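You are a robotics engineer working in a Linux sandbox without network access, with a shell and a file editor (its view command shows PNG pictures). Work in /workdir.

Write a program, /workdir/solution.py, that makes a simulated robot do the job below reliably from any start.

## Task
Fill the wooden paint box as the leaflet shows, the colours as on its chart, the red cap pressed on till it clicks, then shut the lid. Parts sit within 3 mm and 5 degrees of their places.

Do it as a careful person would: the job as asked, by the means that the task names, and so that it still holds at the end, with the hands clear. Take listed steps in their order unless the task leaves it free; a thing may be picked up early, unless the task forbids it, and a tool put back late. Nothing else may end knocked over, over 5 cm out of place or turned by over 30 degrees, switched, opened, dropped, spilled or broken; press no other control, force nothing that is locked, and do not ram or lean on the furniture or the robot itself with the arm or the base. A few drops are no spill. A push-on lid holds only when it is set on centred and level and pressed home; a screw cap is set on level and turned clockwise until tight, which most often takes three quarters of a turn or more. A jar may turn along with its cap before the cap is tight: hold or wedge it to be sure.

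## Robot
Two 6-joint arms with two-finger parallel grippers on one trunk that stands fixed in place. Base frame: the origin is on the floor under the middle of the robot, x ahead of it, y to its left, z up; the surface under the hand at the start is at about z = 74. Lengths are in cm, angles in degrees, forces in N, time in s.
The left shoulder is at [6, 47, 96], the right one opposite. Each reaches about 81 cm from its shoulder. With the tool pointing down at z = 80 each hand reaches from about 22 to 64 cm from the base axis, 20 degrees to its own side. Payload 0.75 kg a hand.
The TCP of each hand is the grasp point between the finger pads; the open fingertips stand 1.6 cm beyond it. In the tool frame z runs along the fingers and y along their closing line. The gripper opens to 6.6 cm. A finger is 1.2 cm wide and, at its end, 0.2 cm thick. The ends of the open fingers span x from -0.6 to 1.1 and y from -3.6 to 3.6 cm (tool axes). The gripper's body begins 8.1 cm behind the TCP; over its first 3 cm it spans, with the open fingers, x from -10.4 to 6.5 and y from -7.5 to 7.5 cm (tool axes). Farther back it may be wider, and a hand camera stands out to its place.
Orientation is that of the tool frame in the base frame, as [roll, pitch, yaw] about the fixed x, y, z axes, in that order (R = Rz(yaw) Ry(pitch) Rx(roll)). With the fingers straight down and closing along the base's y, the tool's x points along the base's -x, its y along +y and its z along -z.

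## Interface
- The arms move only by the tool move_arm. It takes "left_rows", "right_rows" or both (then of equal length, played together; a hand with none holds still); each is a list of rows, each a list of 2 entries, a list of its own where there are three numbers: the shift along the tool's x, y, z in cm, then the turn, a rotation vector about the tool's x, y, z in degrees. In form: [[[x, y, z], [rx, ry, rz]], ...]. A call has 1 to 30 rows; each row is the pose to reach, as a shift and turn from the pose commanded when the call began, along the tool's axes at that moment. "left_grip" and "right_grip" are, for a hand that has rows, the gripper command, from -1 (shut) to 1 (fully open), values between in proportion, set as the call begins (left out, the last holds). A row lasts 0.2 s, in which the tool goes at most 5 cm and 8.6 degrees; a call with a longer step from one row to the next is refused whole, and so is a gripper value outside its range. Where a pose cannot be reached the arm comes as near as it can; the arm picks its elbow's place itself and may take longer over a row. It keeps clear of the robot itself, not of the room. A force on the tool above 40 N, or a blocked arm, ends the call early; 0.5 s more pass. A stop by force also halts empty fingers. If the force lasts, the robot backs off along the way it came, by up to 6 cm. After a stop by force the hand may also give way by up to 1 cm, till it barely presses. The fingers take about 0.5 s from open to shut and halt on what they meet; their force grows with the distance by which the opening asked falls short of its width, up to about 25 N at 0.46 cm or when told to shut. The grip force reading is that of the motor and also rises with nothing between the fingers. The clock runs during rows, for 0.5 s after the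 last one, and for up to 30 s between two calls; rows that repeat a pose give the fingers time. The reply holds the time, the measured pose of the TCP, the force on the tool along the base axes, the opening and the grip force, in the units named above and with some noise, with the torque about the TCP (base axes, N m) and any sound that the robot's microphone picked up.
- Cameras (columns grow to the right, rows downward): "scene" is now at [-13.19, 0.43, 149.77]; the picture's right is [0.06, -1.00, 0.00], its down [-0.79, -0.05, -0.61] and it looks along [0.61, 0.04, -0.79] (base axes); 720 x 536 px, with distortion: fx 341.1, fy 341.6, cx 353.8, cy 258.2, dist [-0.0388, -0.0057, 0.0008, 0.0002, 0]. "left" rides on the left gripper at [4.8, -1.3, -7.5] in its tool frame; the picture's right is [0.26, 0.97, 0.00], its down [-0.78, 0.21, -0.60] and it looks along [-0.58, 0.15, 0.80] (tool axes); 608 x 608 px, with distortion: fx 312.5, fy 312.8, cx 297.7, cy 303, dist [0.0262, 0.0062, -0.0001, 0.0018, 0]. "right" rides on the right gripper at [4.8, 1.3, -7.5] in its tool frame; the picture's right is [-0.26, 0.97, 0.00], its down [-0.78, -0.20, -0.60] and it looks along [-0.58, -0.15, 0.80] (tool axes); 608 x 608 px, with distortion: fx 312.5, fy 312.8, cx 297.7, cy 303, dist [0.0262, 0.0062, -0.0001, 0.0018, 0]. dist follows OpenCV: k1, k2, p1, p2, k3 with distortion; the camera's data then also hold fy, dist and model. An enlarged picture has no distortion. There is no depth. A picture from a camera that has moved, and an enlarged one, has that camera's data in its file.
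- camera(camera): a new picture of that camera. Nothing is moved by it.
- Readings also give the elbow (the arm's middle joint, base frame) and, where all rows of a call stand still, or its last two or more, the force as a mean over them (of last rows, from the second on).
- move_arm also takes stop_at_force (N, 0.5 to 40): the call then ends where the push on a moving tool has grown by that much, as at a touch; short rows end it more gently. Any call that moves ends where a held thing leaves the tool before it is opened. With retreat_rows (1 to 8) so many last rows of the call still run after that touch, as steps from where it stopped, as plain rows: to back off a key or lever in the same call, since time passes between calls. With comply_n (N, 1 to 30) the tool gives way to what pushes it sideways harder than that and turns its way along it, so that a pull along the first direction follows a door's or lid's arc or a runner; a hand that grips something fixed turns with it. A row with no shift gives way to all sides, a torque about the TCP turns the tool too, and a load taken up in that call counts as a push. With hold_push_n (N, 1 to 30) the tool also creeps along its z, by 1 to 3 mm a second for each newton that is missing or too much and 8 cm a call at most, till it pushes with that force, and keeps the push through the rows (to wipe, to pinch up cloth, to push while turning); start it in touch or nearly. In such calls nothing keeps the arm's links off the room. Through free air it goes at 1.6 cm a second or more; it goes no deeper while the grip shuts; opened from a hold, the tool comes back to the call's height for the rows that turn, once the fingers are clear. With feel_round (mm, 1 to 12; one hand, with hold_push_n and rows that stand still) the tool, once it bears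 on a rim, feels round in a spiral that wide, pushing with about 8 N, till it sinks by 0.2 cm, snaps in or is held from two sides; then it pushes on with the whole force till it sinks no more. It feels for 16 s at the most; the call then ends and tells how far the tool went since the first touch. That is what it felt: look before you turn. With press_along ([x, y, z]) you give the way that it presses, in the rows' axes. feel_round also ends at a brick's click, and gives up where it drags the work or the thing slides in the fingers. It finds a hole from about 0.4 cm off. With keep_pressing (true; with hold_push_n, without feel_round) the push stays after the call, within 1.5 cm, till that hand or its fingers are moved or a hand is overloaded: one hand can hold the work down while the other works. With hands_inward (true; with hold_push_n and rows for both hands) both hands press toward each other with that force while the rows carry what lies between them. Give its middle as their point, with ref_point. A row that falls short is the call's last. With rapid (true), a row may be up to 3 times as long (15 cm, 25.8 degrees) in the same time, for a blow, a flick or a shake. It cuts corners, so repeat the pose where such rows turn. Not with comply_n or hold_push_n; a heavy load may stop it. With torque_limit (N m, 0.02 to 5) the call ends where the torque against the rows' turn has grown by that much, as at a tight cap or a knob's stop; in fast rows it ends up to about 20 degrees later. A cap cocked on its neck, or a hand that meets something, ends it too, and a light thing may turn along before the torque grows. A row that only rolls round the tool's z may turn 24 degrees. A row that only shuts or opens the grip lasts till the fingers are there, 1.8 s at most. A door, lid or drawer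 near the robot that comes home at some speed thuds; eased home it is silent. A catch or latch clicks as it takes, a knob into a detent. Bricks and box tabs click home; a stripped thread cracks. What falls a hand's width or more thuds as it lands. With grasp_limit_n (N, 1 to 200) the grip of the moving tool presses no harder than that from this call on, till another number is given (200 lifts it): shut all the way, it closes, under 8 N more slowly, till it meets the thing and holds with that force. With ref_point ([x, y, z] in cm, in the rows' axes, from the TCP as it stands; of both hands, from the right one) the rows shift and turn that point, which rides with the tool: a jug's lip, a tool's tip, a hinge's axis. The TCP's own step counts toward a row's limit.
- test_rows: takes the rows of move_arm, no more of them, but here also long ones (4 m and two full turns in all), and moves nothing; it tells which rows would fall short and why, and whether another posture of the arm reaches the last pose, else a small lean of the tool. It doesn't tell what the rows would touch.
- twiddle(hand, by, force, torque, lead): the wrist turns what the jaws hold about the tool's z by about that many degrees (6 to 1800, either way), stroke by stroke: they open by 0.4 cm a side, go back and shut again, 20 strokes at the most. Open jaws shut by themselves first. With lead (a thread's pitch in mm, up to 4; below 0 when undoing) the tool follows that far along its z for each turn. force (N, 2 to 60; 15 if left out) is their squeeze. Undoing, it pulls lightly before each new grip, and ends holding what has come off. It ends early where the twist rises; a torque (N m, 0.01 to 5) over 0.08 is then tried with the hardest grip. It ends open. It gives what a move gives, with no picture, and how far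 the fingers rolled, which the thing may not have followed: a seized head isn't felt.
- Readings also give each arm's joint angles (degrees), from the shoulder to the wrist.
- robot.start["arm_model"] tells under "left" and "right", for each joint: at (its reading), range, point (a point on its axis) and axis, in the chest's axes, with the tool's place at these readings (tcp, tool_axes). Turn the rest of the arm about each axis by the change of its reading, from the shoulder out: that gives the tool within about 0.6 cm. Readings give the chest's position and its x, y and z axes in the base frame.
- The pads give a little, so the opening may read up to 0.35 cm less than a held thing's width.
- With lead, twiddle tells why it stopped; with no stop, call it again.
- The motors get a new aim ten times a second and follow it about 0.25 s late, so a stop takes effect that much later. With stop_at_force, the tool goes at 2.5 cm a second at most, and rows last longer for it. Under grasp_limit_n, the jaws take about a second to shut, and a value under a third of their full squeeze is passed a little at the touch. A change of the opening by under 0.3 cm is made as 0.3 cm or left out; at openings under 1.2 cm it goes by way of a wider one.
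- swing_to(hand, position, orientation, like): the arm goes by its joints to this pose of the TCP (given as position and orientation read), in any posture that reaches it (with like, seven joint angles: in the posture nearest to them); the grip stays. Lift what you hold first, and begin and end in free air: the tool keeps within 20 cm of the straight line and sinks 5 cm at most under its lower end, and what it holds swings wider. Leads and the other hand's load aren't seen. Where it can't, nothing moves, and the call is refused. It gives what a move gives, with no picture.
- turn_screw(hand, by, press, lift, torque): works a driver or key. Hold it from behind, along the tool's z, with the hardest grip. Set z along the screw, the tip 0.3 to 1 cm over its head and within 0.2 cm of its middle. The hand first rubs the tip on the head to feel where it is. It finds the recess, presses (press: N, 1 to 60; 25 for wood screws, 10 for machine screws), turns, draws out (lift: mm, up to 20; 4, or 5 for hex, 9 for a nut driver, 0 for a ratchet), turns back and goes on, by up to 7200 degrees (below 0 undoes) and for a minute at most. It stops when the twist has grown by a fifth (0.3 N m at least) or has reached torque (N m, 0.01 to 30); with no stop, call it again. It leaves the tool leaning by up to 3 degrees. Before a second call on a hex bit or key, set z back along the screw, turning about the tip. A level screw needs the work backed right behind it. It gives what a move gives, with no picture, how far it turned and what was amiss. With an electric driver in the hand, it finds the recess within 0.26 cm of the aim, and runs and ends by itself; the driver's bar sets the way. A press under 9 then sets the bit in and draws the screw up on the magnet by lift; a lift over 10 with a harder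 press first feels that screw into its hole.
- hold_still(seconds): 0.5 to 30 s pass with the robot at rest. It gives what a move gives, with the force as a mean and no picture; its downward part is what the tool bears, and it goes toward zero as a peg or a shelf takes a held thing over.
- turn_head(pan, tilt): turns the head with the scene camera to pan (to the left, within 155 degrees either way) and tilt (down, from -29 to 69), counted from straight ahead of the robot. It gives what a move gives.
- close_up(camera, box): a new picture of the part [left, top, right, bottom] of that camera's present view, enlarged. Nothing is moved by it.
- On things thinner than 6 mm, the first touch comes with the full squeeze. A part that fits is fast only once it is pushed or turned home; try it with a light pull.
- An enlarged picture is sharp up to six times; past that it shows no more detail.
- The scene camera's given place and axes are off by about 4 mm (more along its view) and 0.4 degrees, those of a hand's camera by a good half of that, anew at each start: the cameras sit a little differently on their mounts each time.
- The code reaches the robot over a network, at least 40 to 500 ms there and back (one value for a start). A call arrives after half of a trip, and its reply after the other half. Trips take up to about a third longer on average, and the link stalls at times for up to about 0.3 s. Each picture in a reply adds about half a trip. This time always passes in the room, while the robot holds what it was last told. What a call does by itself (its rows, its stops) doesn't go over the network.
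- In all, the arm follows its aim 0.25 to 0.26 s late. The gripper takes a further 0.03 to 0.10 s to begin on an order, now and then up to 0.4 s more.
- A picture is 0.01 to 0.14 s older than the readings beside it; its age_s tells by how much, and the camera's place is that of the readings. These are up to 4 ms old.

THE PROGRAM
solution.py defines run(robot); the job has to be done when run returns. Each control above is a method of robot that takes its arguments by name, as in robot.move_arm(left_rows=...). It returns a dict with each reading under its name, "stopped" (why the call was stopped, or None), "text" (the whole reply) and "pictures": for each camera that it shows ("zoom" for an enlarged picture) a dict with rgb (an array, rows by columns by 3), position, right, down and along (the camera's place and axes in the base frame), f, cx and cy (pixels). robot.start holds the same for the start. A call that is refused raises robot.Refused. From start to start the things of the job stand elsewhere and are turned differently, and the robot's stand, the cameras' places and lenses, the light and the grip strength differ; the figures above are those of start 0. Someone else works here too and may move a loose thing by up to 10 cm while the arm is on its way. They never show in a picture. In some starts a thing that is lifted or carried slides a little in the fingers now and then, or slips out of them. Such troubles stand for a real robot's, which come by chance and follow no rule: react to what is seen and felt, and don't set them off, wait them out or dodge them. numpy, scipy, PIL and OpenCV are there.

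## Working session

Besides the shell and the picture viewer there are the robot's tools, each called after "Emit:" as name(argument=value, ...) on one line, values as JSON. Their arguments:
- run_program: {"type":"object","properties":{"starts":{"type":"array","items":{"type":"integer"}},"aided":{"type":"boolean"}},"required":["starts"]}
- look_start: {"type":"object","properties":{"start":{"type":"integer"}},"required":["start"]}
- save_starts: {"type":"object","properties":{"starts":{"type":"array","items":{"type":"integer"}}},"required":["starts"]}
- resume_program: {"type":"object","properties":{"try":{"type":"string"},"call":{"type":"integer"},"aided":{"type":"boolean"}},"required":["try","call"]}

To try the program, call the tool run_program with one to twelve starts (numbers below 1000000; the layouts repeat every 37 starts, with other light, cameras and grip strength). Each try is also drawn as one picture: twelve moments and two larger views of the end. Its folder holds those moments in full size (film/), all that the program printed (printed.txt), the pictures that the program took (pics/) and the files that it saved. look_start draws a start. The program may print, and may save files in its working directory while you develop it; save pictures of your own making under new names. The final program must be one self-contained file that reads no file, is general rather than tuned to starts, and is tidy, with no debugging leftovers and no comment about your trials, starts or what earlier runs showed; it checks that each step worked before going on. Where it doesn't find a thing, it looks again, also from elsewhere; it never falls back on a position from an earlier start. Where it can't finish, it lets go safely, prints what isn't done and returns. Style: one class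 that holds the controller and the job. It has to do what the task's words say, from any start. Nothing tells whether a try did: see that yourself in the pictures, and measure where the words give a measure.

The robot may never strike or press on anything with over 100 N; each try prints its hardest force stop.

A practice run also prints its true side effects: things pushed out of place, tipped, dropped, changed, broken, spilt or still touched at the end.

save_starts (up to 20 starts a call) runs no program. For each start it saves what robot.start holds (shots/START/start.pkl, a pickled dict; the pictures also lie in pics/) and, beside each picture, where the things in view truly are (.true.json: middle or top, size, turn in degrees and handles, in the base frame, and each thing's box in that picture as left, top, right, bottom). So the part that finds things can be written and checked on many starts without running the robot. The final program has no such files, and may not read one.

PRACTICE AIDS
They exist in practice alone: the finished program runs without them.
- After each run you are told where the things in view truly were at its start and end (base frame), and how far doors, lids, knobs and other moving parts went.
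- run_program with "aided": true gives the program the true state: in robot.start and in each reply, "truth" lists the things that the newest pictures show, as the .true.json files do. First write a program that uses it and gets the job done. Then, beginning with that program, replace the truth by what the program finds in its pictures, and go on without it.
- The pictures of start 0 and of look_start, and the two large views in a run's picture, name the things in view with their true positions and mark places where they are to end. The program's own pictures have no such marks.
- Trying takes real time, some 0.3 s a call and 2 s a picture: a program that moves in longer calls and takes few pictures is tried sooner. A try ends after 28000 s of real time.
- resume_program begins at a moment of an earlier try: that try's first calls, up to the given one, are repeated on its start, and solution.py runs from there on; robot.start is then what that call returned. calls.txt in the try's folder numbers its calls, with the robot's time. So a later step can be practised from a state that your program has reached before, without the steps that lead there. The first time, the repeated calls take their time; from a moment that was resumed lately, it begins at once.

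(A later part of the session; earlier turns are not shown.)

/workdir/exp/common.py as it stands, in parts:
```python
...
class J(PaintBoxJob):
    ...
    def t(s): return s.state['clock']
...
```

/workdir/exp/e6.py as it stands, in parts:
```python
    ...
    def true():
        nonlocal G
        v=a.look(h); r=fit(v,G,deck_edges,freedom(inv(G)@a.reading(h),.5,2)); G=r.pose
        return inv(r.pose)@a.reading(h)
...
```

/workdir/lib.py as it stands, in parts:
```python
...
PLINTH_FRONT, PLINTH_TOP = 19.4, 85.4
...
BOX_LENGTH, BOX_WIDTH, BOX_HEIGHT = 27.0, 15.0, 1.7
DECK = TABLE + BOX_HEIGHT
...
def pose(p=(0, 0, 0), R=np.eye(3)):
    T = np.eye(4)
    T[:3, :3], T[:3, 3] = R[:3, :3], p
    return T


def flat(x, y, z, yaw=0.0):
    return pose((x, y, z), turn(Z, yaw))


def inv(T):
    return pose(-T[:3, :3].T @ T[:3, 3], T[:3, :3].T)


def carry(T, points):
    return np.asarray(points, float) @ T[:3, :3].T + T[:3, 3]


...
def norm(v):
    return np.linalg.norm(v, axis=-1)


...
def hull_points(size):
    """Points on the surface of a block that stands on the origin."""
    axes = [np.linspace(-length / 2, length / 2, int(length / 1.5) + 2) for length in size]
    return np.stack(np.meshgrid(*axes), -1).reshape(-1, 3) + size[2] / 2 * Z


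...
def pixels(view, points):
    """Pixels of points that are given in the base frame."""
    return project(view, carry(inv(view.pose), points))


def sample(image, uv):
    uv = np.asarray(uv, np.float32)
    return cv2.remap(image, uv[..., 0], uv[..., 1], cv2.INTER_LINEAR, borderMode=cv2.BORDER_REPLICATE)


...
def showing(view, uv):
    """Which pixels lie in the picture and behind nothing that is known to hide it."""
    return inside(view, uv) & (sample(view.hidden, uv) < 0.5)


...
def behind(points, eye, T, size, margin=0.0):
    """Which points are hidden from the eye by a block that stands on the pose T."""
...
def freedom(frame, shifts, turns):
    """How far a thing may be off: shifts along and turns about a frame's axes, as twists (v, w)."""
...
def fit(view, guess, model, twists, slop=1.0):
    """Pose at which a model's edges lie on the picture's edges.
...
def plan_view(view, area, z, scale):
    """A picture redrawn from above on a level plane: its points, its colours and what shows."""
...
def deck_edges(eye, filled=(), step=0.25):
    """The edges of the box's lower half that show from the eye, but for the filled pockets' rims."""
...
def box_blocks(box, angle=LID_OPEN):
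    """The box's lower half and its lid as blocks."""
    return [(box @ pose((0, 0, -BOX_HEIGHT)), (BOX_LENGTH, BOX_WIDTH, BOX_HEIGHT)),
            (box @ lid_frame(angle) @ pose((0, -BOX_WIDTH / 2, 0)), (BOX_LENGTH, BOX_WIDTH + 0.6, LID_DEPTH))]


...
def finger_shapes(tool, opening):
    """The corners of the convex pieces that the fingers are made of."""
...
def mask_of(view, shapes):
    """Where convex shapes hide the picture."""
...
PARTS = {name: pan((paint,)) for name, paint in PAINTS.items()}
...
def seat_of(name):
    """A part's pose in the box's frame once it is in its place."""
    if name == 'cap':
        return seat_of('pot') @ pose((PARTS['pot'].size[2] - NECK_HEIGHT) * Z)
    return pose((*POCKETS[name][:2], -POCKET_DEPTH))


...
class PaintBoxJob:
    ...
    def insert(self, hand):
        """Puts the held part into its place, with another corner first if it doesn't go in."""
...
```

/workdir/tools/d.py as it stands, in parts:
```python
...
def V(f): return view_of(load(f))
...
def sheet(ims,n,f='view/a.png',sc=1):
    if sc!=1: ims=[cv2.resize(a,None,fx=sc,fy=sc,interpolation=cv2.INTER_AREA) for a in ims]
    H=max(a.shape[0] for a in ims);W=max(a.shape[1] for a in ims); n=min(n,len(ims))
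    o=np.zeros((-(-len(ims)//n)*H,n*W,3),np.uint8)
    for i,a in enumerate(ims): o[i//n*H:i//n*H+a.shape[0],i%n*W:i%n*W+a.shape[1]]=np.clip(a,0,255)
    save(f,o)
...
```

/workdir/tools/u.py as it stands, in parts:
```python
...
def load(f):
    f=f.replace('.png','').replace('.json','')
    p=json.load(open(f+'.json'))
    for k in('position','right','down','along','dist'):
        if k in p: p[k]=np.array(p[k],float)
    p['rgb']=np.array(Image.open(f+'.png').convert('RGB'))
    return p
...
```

Emit:
save_starts(starts=[1020,1021,1022,1023,1024,1025,1026,1027,1028,1029,1030,1031,1032,1033,1034,1035,1036,1037,1038,208])

```text
shots/1020: start.pkl, pics/000_scene.true.json, pics/000_right.true.json, pics/000_left.true.json
shots/1021: start.pkl, pics/000_scene.true.json, pics/000_right.true.json, pics/000_left.true.json
shots/1022: start.pkl, pics/000_scene.true.json, pics/000_right.true.json, pics/000_left.true.json
shots/1023: start.pkl, pics/000_scene.true.json, pics/000_right.true.json, pics/000_left.true.json
shots/1024: start.pkl, pics/000_scene.true.json, pics/000_right.true.json, pics/000_left.true.json
shots/1025: start.pkl, pics/000_scene.true.json, pics/000_right.true.json, pics/000_left.true.json
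shots/1026: start.pkl, pics/000_scene.true.json, pics/000_right.true.json, pics/000_left.true.json
shots/1027: start.pkl, pics/000_scene.true.json, pics/000_right.true.json, pics/000_left.true.json
shots/1028: start.pkl, pics/000_scene.true.json, pics/000_right.true.json, pics/000_left.true.json
shots/1029: start.pkl, pics/000_scene.true.json, pics/000_right.true.json, pics/000_left.true.json
shots/1030: start.pkl, pics/000_scene.true.json, pics/000_right.true.json, pics/000_left.true.json
shots/1031: start.pkl, pics/000_scene.true.json, pics/000_right.true.json, pics/000_left.true.json
shots/1032: start.pkl, pics/000_scene.true.json, pics/000_right.true.json, pics/000_left.true.json
shots/1033: start.pkl, pics/000_scene.true.json, pics/000_right.true.json, pics/000_left.true.json
shots/1034: start.pkl, pics/000_scene.true.json, pics/000_right.true.json, pics/000_left.true.json
shots/1035: start.pkl, pics/000_scene.true.json, pics/000_right.true.json, pics/000_left.true.json
shots/1036: start.pkl, pics/000_scene.true.json, pics/000_right.true.json, pics/000_left.true.json
shots/1037: start.pkl, pics/000_scene.true.json, pics/000_right.true.json, pics/000_left.true.json
shots/1038: start.pkl, pics/000_scene.true.json, pics/000_right.true.json, pics/000_left.true.json
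shots/208: start.pkl, pics/000_scene.true.json, pics/000_right.true.json, pics/000_left.true.json
```

```bash
cd /workdir; cat > tools/cast.py <<'E'
from d import *
rows={}
for d in sorted(glob.glob('shots/*'),key=lambda s:int(s.split('/')[1])):
    n=int(d.split('/')[1]); v=V(d+'/pics/000_scene'); th=json.load(open(d+'/pics/000_scene.true.json'))['things']
    pts,im,sh=plan_view(v,(2,17,-28,28),PLINTH_TOP,2)
    pl=np.median(im[sh],0)
    b=[t for t in th if 'paint box' in t['name']]
    wood=np.full(3,np.nan)
    if b:
        T=flat(*b[0]['centre'][:2],DECK,b[0]['yaw']); 
        found=fit(v,T,lambda e:deck_edges(e),freedom(np.eye(4),(.6,.6,0),(0,0,2)))
        T=found.pose
        P=np.array([(x,y,0) for x in np.arange(-12,12,.5) for y in (1.7,-3.6)]); uv=pixels(v,[carry(T,P)])
        wood=np.median(sample(v.image,uv)[0],0)
    rows[n]=(pl,wood)
    lp=np.log(pl); lw=np.log(wood)
    print(n,n%37,pl.round(),(lp-lp.mean()).round(2),'wood',wood.round(),((lw-lw.mean())-(lp-lp.mean())).round(2),round(lw.mean()-lp.mean(),2),round(found.met,2))
E
cd tools && cd .. && python3 tools/cast.py
```

```text
0 0 [85. 80. 81.] [ 0.04 -0.03 -0.01] wood [236. 188. 142.] [ 0.21  0.04 -0.25] 0.81 0.9
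1 1 [70. 69. 67.] [ 0.02  0.   -0.02] wood [184. 153. 108.] [ 0.22  0.05 -0.27] 0.75 0.84
2 2 [73. 73. 79.] [-0.03 -0.03  0.06] wood [194. 159. 121.] [ 0.26  0.05 -0.31] 0.73 0.92
3 3 [69. 69. 73.] [-0.02 -0.02  0.04] wood [187. 152. 114.] [ 0.26  0.05 -0.3 ] 0.74 0.77
4 4 [77. 78. 84.] [-0.04 -0.02  0.06] wood [190. 160. 121.] [ 0.24  0.05 -0.3 ] 0.66 0.87
5 5 [68. 68. 69.] [-0.01 -0.01  0.01] wood [211. 174. 128.] [ 0.24  0.04 -0.28] 0.9 0.76
6 6 [64. 61. 64.] [ 0.01 -0.02  0.01] wood [179. 140. 102.] [ 0.25  0.05 -0.3 ] 0.78 0.88
7 7 [81. 78. 83.] [-0.   -0.03  0.03] wood [219. 179. 143.] [ 0.21  0.04 -0.25] 0.79 0.91
8 8 [75. 74. 76.] [ 0.   -0.01  0.01] wood [207. 172. 130.] [ 0.22  0.04 -0.26] 0.8 0.93
9 9 [72. 72. 78.] [-0.03 -0.02  0.05] wood [210. 182. 151.] [ 0.19  0.04 -0.23] 0.88 0.91
10 10 [68. 69. 72.] [-0.03 -0.01  0.04] wood [194. 164. 127.] [ 0.22  0.04 -0.26] 0.82 0.78
11 11 [67. 67. 71.] [-0.01 -0.02  0.03] wood [209. 175. 137.] [ 0.21  0.04 -0.25] 0.92 0.93
12 12 [75. 74. 74.] [ 0.01 -0.01 -0.01] wood [216. 174. 126.] [ 0.24  0.05 -0.28] 0.82 0.88
13 13 [72. 72. 74.] [-0.01 -0.01  0.02] wood [187. 153. 111.] [ 0.25  0.05 -0.31] 0.7 0.84
14 14 [78. 77. 79.] [-0.   -0.02  0.02] wood [216. 177. 137.] [ 0.22  0.03 -0.25] 0.8 0.81
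15 15 [74. 72. 74.] [ 0.01 -0.01  0.  ] wood [214. 176. 131.] [ 0.22  0.04 -0.26] 0.84 0.85
16 16 [73. 74. 79.] [-0.03 -0.01  0.05] wood [202. 168. 131.] [ 0.24  0.04 -0.28] 0.78 0.71
17 17 [64. 63. 64.] [-0.   -0.01  0.01] wood [193. 161. 119.] [ 0.22  0.05 -0.27] 0.89 0.88
18 18 [73. 73. 78.] [-0.03 -0.02  0.04] wood [183. 151. 115.] [ 0.24  0.04 -0.28] 0.68 1.0
19 19 [78. 76. 77.] [ 0.02 -0.01 -0.  ] wood [194. 157. 117.] [ 0.22  0.04 -0.26] 0.68 0.85
20 20 [99. 94. 94.] [ 0.03 -0.02 -0.02] wood [255. 217. 160.] [ 0.17  0.06 -0.24] 0.77 0.8
21 21 [64. 62. 64.] [ 0.01 -0.02  0.01] wood [186. 150. 112.] [ 0.23  0.05 -0.28] 0.84 0.84
22 22 [71. 68. 65.] [ 0.04 -0.01 -0.04] wood [204. 166. 120.] [ 0.2   0.04 -0.25] 0.85 0.87
23 23 [78. 78. 80.] [-0.01 -0.01  0.02] wood [223. 189. 147.] [ 0.2   0.04 -0.24] 0.85 0.73
24 24 [67. 68. 70.] [-0.01 -0.01  0.02] wood [184. 153. 116.] [ 0.23  0.04 -0.27] 0.78 0.75
25 25 [72. 71. 73.] [-0.   -0.01  0.01] wood [196. 160. 118.] [ 0.24  0.05 -0.28] 0.76 0.84
26 26 [87. 86. 92.] [-0.02 -0.02  0.04] wood [214. 176. 136.] [ 0.23  0.04 -0.28] 0.67 0.75
27 27 [69. 67. 68.] [ 0.02 -0.01 -0.  ] wood [202. 160. 116.] [ 0.24  0.05 -0.29] 0.82 0.81
28 28 [80. 80. 83.] [-0.02 -0.01  0.02] wood [223. 186. 141.] [ 0.23  0.04 -0.27] 0.8 0.82
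29 29 [89. 85. 82.] [ 0.04 -0.01 -0.04] wood [243. 197. 142.] [ 0.21  0.05 -0.25] 0.8 0.76
30 30 [69. 69. 70.] [ 0.   -0.01  0.01] wood [186. 150. 107.] [ 0.25  0.05 -0.3 ] 0.73 0.78
31 31 [64. 63. 65.] [-0.   -0.02  0.02] wood [168. 136.  99.] [ 0.25  0.06 -0.31] 0.72 0.85
32 32 [61. 62. 65.] [-0.03 -0.01  0.04] wood [178. 151. 117.] [ 0.22  0.05 -0.27] 0.85 0.76
33 33 [76. 75. 76.] [ 0.   -0.01  0.01] wood [182. 154. 115.] [ 0.21  0.05 -0.26] 0.67 0.56
34 34 [68. 78. 83.] [-0.11  0.02  0.09] wood [187. 175. 136.] [ 0.24  0.04 -0.28] 0.77 0.99
35 35 [79. 77. 77.] [ 0.02 -0.01 -0.01] wood [214. 171. 125.] [ 0.24  0.04 -0.28] 0.76 0.91
36 36 [61. 62. 65.] [-0.03 -0.01  0.04] wood [176. 150. 114.] [ 0.23  0.05 -0.28] 0.84 0.96
208 23 [63. 73. 81.] [-0.13  0.02  0.12] wood [184. 173. 135.] [ 0.26  0.05 -0.3 ] 0.82 0.9
1000 1 [67. 68. 69.] [-0.01 -0.    0.02] wood [181. 151. 111.] [ 0.24  0.04 -0.28] 0.76 0.87
1001 2 [68. 71. 74.] [-0.04 -0.    0.04] wood [169. 144. 107.] [ 0.25  0.05 -0.3 ] 0.66 0.8
1002 3 [70. 70. 71.] [-0.01 -0.    0.01] wood [189. 157. 114.] [ 0.24  0.05 -0.28] 0.76 0.78
1003 4 [88. 87. 88.] [-0.   -0.01  0.01] wood [214. 178. 131.] [ 0.23  0.05 -0.27] 0.67 0.92
1004 5 [73. 70. 74.] [ 0.   -0.03  0.03] wood [209. 167. 131.] [ 0.22  0.04 -0.26] 0.83 0.76
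1005 6 [75. 74. 75.] [ 0.01 -0.01  0.  ] wood [199. 163. 120.] [ 0.23  0.05 -0.27] 0.74 0.88
1006 7 [75. 74. 76.] [-0.   -0.01  0.02] wood [211. 176. 138.] [ 0.21  0.03 -0.24] 0.83 0.9
1007 8 [66. 66. 69.] [-0.02 -0.01  0.03] wood [190. 160. 124.] [ 0.22  0.04 -0.26] 0.85 0.9
1008 9 [95. 79. 74.] [ 0.15 -0.04 -0.11] wood [254. 201. 143.] [ 0.13  0.07 -0.19] 0.86 0.88
1009 10 [80. 76. 76.] [ 0.03 -0.02 -0.01] wood [214. 173. 134.] [ 0.19  0.04 -0.23] 0.79 0.87
1010 11 [62. 62. 63.] [-0.01  0.    0.01] wood [200. 169. 128.] [ 0.22  0.03 -0.25] 0.96 0.93
1011 12 [66. 66. 68.] [-0.01 -0.01  0.02] wood [181. 150. 111.] [ 0.23  0.05 -0.28] 0.77 0.81
1012 13 [57. 59. 65.] [-0.05 -0.02  0.07] wood [168. 142. 112.] [ 0.24  0.04 -0.28] 0.84 0.89
1013 14 [69. 69. 74.] [-0.03 -0.02  0.05] wood [192. 160. 126.] [ 0.23  0.04 -0.27] 0.8 0.9
1014 15 [105. 105. 108.] [-0.01 -0.01  0.02] wood [255. 226. 174.] [ 0.18  0.06 -0.23] 0.71 0.9
1015 16 [68. 71. 76.] [-0.05 -0.02  0.06] wood [184. 153. 120.] [ 0.25  0.04 -0.29] 0.74 0.71
1016 17 [50. 49. 50.] [ 0.   -0.02  0.02] wood [155. 127.  95.] [ 0.23  0.05 -0.28] 0.91 0.87
1017 18 [61. 62. 62.] [-0. -0.  0.] wood [153. 125.  88.] [ 0.26  0.05 -0.31] 0.66 0.87
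1018 19 [61. 63. 65.] [-0.03 -0.    0.04] wood [157. 133. 100.] [ 0.24  0.04 -0.28] 0.7 0.95
1019 20 [70. 70. 69.] [ 0.    0.   -0.01] wood [208. 171. 124.] [ 0.23  0.04 -0.27] 0.86 0.82
1020 21 [67. 69. 76.] [-0.05 -0.02  0.07] wood [182. 154. 120.] [ 0.25  0.05 -0.3 ] 0.75 0.85
1021 22 [61. 62. 63.] [-0.02 -0.    0.02] wood [186. 157. 116.] [ 0.23  0.04 -0.28] 0.89 0.73
1022 23 [74. 79. 83.] [-0.06  0.01  0.06] wood [205. 183. 144.] [ 0.22  0.04 -0.25] 0.81 0.9
1023 24 [72. 72. 71.] [ 0.01 -0.   -0.01] wood [196. 162. 115.] [ 0.24  0.05 -0.28] 0.76 0.85
1024 25 [78. 77. 79.] [-0.   -0.01  0.02] wood [206. 171. 130.] [ 0.22  0.04 -0.26] 0.75 0.83
1025 26 [70. 69. 68.] [ 0.01 -0.   -0.01] wood [199. 160. 115.] [ 0.24  0.04 -0.29] 0.81 0.72
1026 27 [80. 78. 77.] [ 0.02 -0.   -0.02] wood [224. 182. 136.] [ 0.21  0.03 -0.24] 0.82 0.82
1027 28 [69. 70. 70.] [-0.01  0.01  0.  ] wood [199. 166. 118.] [ 0.24  0.05 -0.29] 0.81 0.77
1028 29 [64. 64. 63.] [ 0.01  0.01 -0.02] wood [171. 142. 103.] [ 0.23  0.04 -0.26] 0.76 0.7
1029 30 [68. 67. 69.] [ 0.   -0.02  0.01] wood [189. 151. 111.] [ 0.25  0.04 -0.29] 0.77 0.75
1030 31 [81. 80. 83.] [-0.   -0.01  0.02] wood [200. 164. 119.] [ 0.24  0.05 -0.29] 0.66 0.91
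1031 32 [72. 72. 75.] [-0.01 -0.02  0.03] wood [199. 165. 128.] [ 0.22  0.04 -0.26] 0.79 0.85
1032 33 [64. 65. 67.] [-0.02 -0.01  0.02] wood [184. 153. 112.] [ 0.24  0.05 -0.29] 0.81 0.81
1033 34 [79. 79. 82.] [-0.01 -0.01  0.02] wood [210. 173. 126.] [ 0.24  0.05 -0.3 ] 0.73 0.97
1034 35 [76. 78. 80.] [-0.02 -0.    0.02] wood [198. 162. 120.] [ 0.25  0.04 -0.29] 0.7 0.81
1035 36 [76. 68. 65.] [ 0.08 -0.02 -0.06] wood [207. 160. 116.] [ 0.2   0.04 -0.24] 0.81 0.97
1036 0 [75. 74. 75.] [ 0.   -0.01  0.01] wood [216. 179. 138.] [ 0.21  0.03 -0.24] 0.85 0.86
1037 1 [64. 63. 63.] [ 0.02 -0.01 -0.01] wood [180. 145. 103.] [ 0.24  0.05 -0.29] 0.79 0.88
1038 2 [69. 69. 71.] [-0.01 -0.01  0.02] wood [183. 151. 109.] [ 0.25  0.05 -0.3 ] 0.73 0.92
```

```bash
cd /workdir; cat tools/seat.py | head -30; cat tools/off.py | head -30; ls runs/037_start208/pics | sed -n 20,70p | grep png | tr '\n' ' '; cat runs/037_start208/pics/013_left.json
```

```text
from d import *
from multiprocessing import Pool
def notes(run):
    f=open(f'runs/{run}/notes.pkl','rb'); out=[]
    while True:
        try: out.append(pickle.load(f))
        except EOFError: return out
def one(run):
    class R: start=pickle.load(open('shots/8/start.pkl','rb'))
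    j=PaintBoxJob(R()); rows=[]
    pics={}
    for f in glob.glob(f'runs/{run}/pics/*_zoom.json'):
        d=json.load(open(f)); pics[(round(d['f'],1),round(d['cx'],1),round(d['cy'],1))]=f[:-5]
    for kind,name,v,guess,found,box,placed,op in notes(run):
        if kind!='seated': continue
        f=pics.get((round(v['focal'][0],1),round(v['centre'][0],1),round(v['centre'][1],1)))
        if f is None: continue
        view=V(f); vars(view).update(v); j.box=box; part=PARTS[name]; seat=guess
        if 'tool' in v:
            hand='left' if (inv(v['tool'])@v['pose'])[1,3]<0 else 'right'
            view.hidden=mask_of(view,finger_shapes(v['tool'],op[hand]))
        fits=[fit(view,seat,j.part_model(name,seat),t) for t in (leeway(part,(0.04+part.play,0.08,0.05),0.4,0.5),leeway(part,0.1+part.play,3,1.5),leeway(part,0.15+part.play,10,2))]
        rows.append((run,os.path.basename(f)[:3],name,'tool' in v,[(x.met,tilt_of(inv(seat)@x.pose),misfit(name,inv(seat)@x.pose)) for x in fits]))
    return rows
if __name__=='__main__':
    cv2.setNumThreads(1)
    with Pool(2) as p: rows=sum(p.map(one,[os.path.basename(os.path.dirname(f)) for f in sorted(glob.glob('runs/0[23]*/notes.pkl')) if f[5:8]>='024']),[])
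    pickle.dump(rows,open('/tmp/seat.pkl','wb')); print(len(rows))
    for run,n,name,hand,F in rows:
        if F[0][0]<.56 or any(m>F[0][0] and k>.22 for m,t,k in F[1:]) or F[0][2]>.22: print(run,n,name,'hand' if hand else 'scene',' | '.join('%.2f %2.0f %.2f'%f for f in F))
from d import *
def offline(f,s=8):
    class R: start=pickle.load(open(f'shots/{s}/start.pkl','rb'))
    j=PaintBoxJob(R()); vars(j).update(pickle.load(open(f,'rb'))); j.home=j.home if j.home is not None else j.box
    return j
029_left.png 033_left.png 037_left.png 040_zoom.png 045_left.png 049_left.png 052_left.png 057_left.png 061_left.png 065_left.png 068_left.png 071_zoom.png 075_right.png 079_right.png 083_right.png 086_right.png 090_right.png 093_right.png 097_right.png 099_zoom.png 1000_zoom.png 100_zoom.png 1010_zoom.png 1023_zoom.png 1026_zoom.png 1029_zoom.png {"position": [47.12, 4.36, 108.81], "right": [-0.3252, -0.9456, 0.0006], "down": [-0.8756, 0.3014, 0.3776], "along": [-0.3572, 0.1223, -0.926], "f": 312.5, "cx": 297.7, "cy": 303.0, "fy": 312.8, "dist": [0.0262, 0.0062, -0.0001, 0.0018, 0], "model": "radial", "age_s": 0.11}
```

```bash
cd /workdir; cat > tools/nv.py <<'E'
from d import *
def notes(run):
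    f=open(f'runs/{run}/notes.pkl','rb'); out=[]
    while True:
        try: out.append(pickle.load(f))
        except EOFError: return out
def views(run,kinds):
    """(kind,name,view,guess,found,box,placed,hand,file) for the noted pictures of a run"""
    pics={}
    for f in glob.glob(f'runs/{run}/pics/*.json'):
        d=json.load(open(f)); pics.setdefault((round(d['f'],1),round(d['cx'],1),round(d['cy'],1)),[]).append((f[:-5],d))
    for kind,name,v,guess,found,box,placed,op in notes(run):
        if kind not in kinds: continue
        c=pics.get((round(v['focal'][0],1),round(v['centre'][0],1),round(v['centre'][1],1)))
        if not c: continue
        hand='scene'
        if 'tool' in v: hand='left' if (inv(v['tool'])@v['pose'])[1,3]<0 else 'right'
        f=min(c,key=lambda x:norm(np.array(x[1]['position'])-v['pose'][:3,3]))[0]
        view=V(f); vars(view).update(v)
        if hand!='scene': view.hidden=mask_of(view,finger_shapes(v['tool'],op[hand]))
        yield kind,name,view,guess,found,box,placed,hand,f
E
cat > tools/wood.py <<'E'
from nv import *
P=np.array([(x,y,0) for x in np.arange(-12,12,.25) for y in (1.5,1.7,1.9,-3.5,-3.7)])
for run in sys.argv[1:]:
    R={}
    for kind,name,view,guess,found,box,placed,hand,f in views(run,('box',)):
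        if name!='box' or len(placed)>6 and 0: continue
        pts=carry(found,P); uv=pixels(view,[pts]); ok=showing(view,uv)[0]
        for n in placed: ok&=~behind(pts,view.pose[:3,3],found@seat_of(n),PARTS[n].size,.1)
        if ok.sum()<20: continue
        w=np.median(sample(view.image,uv)[0][ok],0); R.setdefault(hand,[]).append(w)
    for h,w in R.items():
        w=np.array(w); l=np.log(w); c=l-l.mean(1,keepdims=True)
        print(run,h,len(w),np.median(w,0).round(),'chroma',np.median(c,0).round(2),'sd',c.std(0).round(3),'bright pct',np.percentile(w[:,1],(5,25,50,75,95)).round())
E
python3 tools/wood.py $(ls runs | grep -E '^03[3467]')
```

```text
033_start144 left 27 [147. 117.  86.] chroma [ 0.25  0.03 -0.29] sd [0.03 0.01 0.03] bright pct [ 93. 105. 117. 123. 145.]
033_start144 right 14 [143. 112.  81.] chroma [ 0.26  0.03 -0.29] sd [0.03 0.01 0.03] bright pct [ 81. 107. 112. 122. 144.]
033_start145 right 28 [142. 113.  80.] chroma [ 0.27  0.04 -0.31] sd [0.03 0.02 0.04] bright pct [ 99. 105. 113. 124. 140.]
033_start145 left 21 [144. 120.  89.] chroma [ 0.23  0.03 -0.25] sd [0.04 0.03 0.06] bright pct [105. 111. 120. 125. 131.]
033_start147 right 32 [176. 145. 106.] chroma [ 0.23  0.04 -0.27] sd [0.02 0.01 0.03] bright pct [119. 133. 145. 152. 168.]
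033_start147 left 15 [193. 157. 122.] chroma [ 0.23  0.02 -0.25] sd [0.05 0.06 0.11] bright pct [142. 150. 157. 163. 172.]
033_start157 right 27 [144. 120.  86.] chroma [ 0.22  0.05 -0.27] sd [0.02 0.01 0.03] bright pct [ 94. 107. 120. 130. 143.]
033_start157 left 18 [151. 124.  90.] chroma [ 0.24  0.04 -0.29] sd [0.03 0.01 0.02] bright pct [115. 120. 124. 134. 149.]
034_start153 right 17 [141. 119.  89.] chroma [ 0.24  0.03 -0.26] sd [0.03 0.01 0.03] bright pct [ 88.  94. 119. 128. 131.]
034_start153 left 25 [153. 125.  99.] chroma [ 0.22  0.03 -0.24] sd [0.07 0.07 0.14] bright pct [ 98. 117. 125. 137. 157.]
034_start161 right 17 [164. 135.  98.] chroma [ 0.25  0.03 -0.28] sd [0.02 0.01 0.02] bright pct [103. 116. 135. 140. 150.]
034_start161 left 27 [154. 138. 105.] chroma [ 0.18  0.05 -0.23] sd [0.06 0.07 0.12] bright pct [112. 125. 138. 146. 154.]
034_start168 right 16 [129. 105.  76.] chroma [ 0.25  0.04 -0.29] sd [0.02 0.01 0.03] bright pct [ 75.  91. 105. 121. 125.]
034_start168 left 32 [159. 132.  94.] chroma [ 0.28  0.04 -0.33] sd [0.03 0.01 0.03] bright pct [ 99. 118. 132. 137. 147.]
034_start172 right 17 [129. 108.  82.] chroma [ 0.19  0.03 -0.22] sd [0.02 0.01 0.02] bright pct [ 90.  98. 108. 117. 124.]
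034_start172 left 27 [144. 117.  88.] chroma [ 0.24  0.03 -0.27] sd [0.06 0.07 0.13] bright pct [105. 113. 117. 129. 146.]
034_start173 right 19 [243. 202. 150.] chroma [ 0.22  0.04 -0.26] sd [0.02 0.01 0.03] bright pct [140. 189. 202. 214. 218.]
034_start173 left 34 [180. 147. 108.] chroma [ 0.23  0.02 -0.25] sd [0.03 0.01 0.03] bright pct [122. 136. 147. 155. 167.]
034_start181 left 29 [165. 136. 104.] chroma [ 0.22  0.03 -0.25] sd [0.03 0.01 0.04] bright pct [100. 122. 136. 152. 179.]
034_start181 right 18 [150. 119.  86.] chroma [ 0.26  0.03 -0.29] sd [0.02 0.01 0.03] bright pct [106. 114. 119. 131. 138.]
036_start144 left 2 [165. 139. 110.] chroma [ 0.19  0.02 -0.22] sd [0.03 0.01 0.03] bright pct [123. 130. 139. 148. 155.]
036_start145 right 1 [134. 104.  76.] chroma [ 0.27  0.02 -0.29] sd [0. 0. 0.] bright pct [104. 104. 104. 104. 104.]
036_start153 right 1 [163. 130.  92.] chroma [ 0.27  0.04 -0.31] sd [0. 0. 0.] bright pct [130. 130. 130. 130. 130.]
036_start161 right 1 [177. 146. 110.] chroma [ 0.22  0.03 -0.25] sd [0. 0. 0.] bright pct [146. 146. 146. 146. 146.]
036_start172 right 1 [118.  97.  76.] chroma [ 0.21  0.02 -0.23] sd [0. 0. 0.] bright pct [97. 97. 97. 97. 97.]
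036_start181 left 2 [200. 169. 136.] chroma [ 0.19  0.02 -0.2 ] sd [0.03 0.01 0.03] bright pct [148. 157. 169. 180. 190.]
037_start185 left 27 [143. 119.  88.] chroma [ 0.23  0.04 -0.26] sd [0.02 0.01 0.03] bright pct [ 82. 112. 119. 133. 147.]
037_start185 right 12 [142. 119.  92.] chroma [ 0.21  0.03 -0.23] sd [0.03 0.01 0.04] bright pct [ 99. 105. 119. 128. 131.]
037_start186 right 17 [149. 115.  78.] chroma [ 0.3   0.04 -0.35] sd [0.03 0.01 0.03] bright pct [ 91. 105. 115. 124. 139.]
037_start186 left 25 [164. 129.  92.] chroma [ 0.28  0.03 -0.31] sd [0.05 0.06 0.11] bright pct [106. 122. 129. 137. 144.]
037_start187 left 31 [154. 124.  88.] chroma [ 0.27  0.04 -0.31] sd [0.06 0.06 0.12] bright pct [ 99. 113. 124. 132. 161.]
037_start187 right 16 [161. 123.  86.] chroma [ 0.31  0.03 -0.34] sd [0.03 0.01 0.03] bright pct [ 93. 109. 123. 137. 147.]
037_start188 left 29 [152. 129.  95.] chroma [ 0.21  0.04 -0.25] sd [0.03 0.02 0.05] bright pct [104. 111. 129. 140. 170.]
037_start188 right 13 [156. 138. 108.] chroma [ 0.16  0.04 -0.21] sd [0.02 0.   0.02] bright pct [ 96. 125. 138. 152. 158.]
037_start189 left 30 [157. 123.  88.] chroma [ 0.28  0.03 -0.31] sd [0.04 0.02 0.05] bright pct [ 92. 107. 123. 137. 154.]
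037_start189 right 12 [137. 106.  75.] chroma [ 0.3   0.03 -0.33] sd [0.02 0.01 0.02] bright pct [ 80.  92. 106. 116. 130.]
037_start191 left 31 [200. 160. 111.] chroma [ 0.28  0.04 -0.32] sd [0.03 0.02 0.05] bright pct [133. 146. 160. 175. 191.]
037_start191 right 12 [168. 135.  93.] chroma [ 0.28  0.05 -0.33] sd [0.03 0.01 0.03] bright pct [ 97. 121. 135. 148. 158.]
037_start199 left 31 [127. 106.  79.] chroma [ 0.22  0.04 -0.27] sd [0.03 0.02 0.04] bright pct [ 89.  99. 106. 115. 135.]
037_start199 right 14 [150. 122.  88.] chroma [ 0.24  0.04 -0.28] sd [0.02 0.   0.02] bright pct [ 94. 109. 122. 129. 137.]
037_start200 right 16 [144. 118.  84.] chroma [ 0.27  0.05 -0.31] sd [0.02 0.01 0.03] bright pct [ 84. 105. 118. 123. 132.]
037_start200 left 25 [147. 121.  89.] chroma [ 0.25  0.04 -0.29] sd [0.06 0.06 0.12] bright pct [107. 115. 121. 132. 147.]
037_start207 right 16 [135. 107.  77.] chroma [ 0.26  0.05 -0.31] sd [0.03 0.01 0.04] bright pct [ 86.  99. 107. 127. 138.]
037_start207 left 28 [162. 128.  89.] chroma [ 0.28  0.04 -0.32] sd [0.06 0.06 0.12] bright pct [109. 120. 128. 137. 145.]
037_start208 right 11 [103.  80.  54.] chroma [ 0.29  0.05 -0.35] sd [0.02 0.01 0.03] bright pct [71. 75. 80. 93. 97.]
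037_start208 left 23 [145. 115.  83.] chroma [ 0.29  0.05 -0.34] sd [0.02 0.01 0.03] bright pct [ 97. 104. 115. 130. 139.]
037_start215 left 27 [179. 152. 100.] chroma [ 0.26  0.08 -0.35] sd [0.03 0.01 0.03] bright pct [121. 134. 152. 164. 187.]
037_start215 right 12 [163. 135.  99.] chroma [ 0.23  0.03 -0.26] sd [0.03 0.01 0.03] bright pct [ 97. 109. 135. 147. 160.]
```

```bash
cd /workdir; cat > tools/cast2.py <<'E'
from d import *
def cast_of(view,box):
    pts=carry(box,hull_points((BOX_LENGTH-1,BOX_WIDTH-2,0))-Y*.5) if 0 else carry(box,[(x,y,0) for x in np.arange(-13,13.1,.4) for y in np.arange(-7,6.5,.4)])
    uv=pixels(view,[pts]); ok=showing(view,uv)[0]&~behind(pts,view.pose[:3,3],*box_blocks(box)[1],.5)
    c=sample(view.image,uv)[0][ok]
    hue=np.median((c/c[:,1:2])[c.max(1)<250],0)
    return hue*np.percentile(c[:,1],75)
if __name__=='__main__':
  out=[];mats=[]
  for d in sorted(glob.glob('shots/*'),key=lambda s:int(s.split('/')[1])):
    n=int(d.split('/')[1]); v=V(d+'/pics/000_scene'); th=json.load(open(d+'/pics/000_scene.true.json'))['things']
    pts,im,sh=plan_view(v,(2,17,-28,28),PLINTH_TOP,2)
    pl=np.median(im[sh],0)
    b=[t for t in th if 'paint box' in t['name']]
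    T=flat(*b[0]['centre'][:2],DECK,b[0]['yaw']); 
    T=fit(v,T,lambda e:deck_edges(e),freedom(np.eye(4),(.6,.6,0),(0,0,2))).pose
    w=cast_of(v,T); lp=np.log(pl); lw=np.log(w)
    out.append(np.r_[n,w,(lw-lw.mean())-(lp-lp.mean())])
  out=np.array(out); print(np.median(out,0),out.std(0)); 
  for o in out:
    if np.abs(o[4:]-np.median(out[:,4:],0)).max()>.03: print(o)
E
python3 tools/cast2.py; python3 - <<'E'
import sys; sys.path.insert(0,'/workdir/tools')
from d import *
os.chdir('/workdir')
sheet([V(f'shots/{n}/pics/000_scene').image[100:420] for n in (34,1008,1014,1016,1017,1035,20,29,1022)],3,'view/a.png',.75)
E
```

```text
[1000.    190.44  158.1   118.86    0.23    0.04   -0.27] [498.54  21.65  16.48  13.18   0.01   0.     0.02]
[  9.   199.62 171.21 141.7    0.2    0.03  -0.23]
[ 33.   177.69 151.51 119.57   0.18   0.03  -0.22]
[208.   176.03 165.85 129.79   0.26   0.05  -0.3 ]
[1004.    200.43  163.93  131.66    0.2     0.04   -0.24]
[1008.    270.43  194.14  136.19    0.19    0.04   -0.24]
[1009.    208.35  167.52  128.02    0.2     0.04   -0.24]
```

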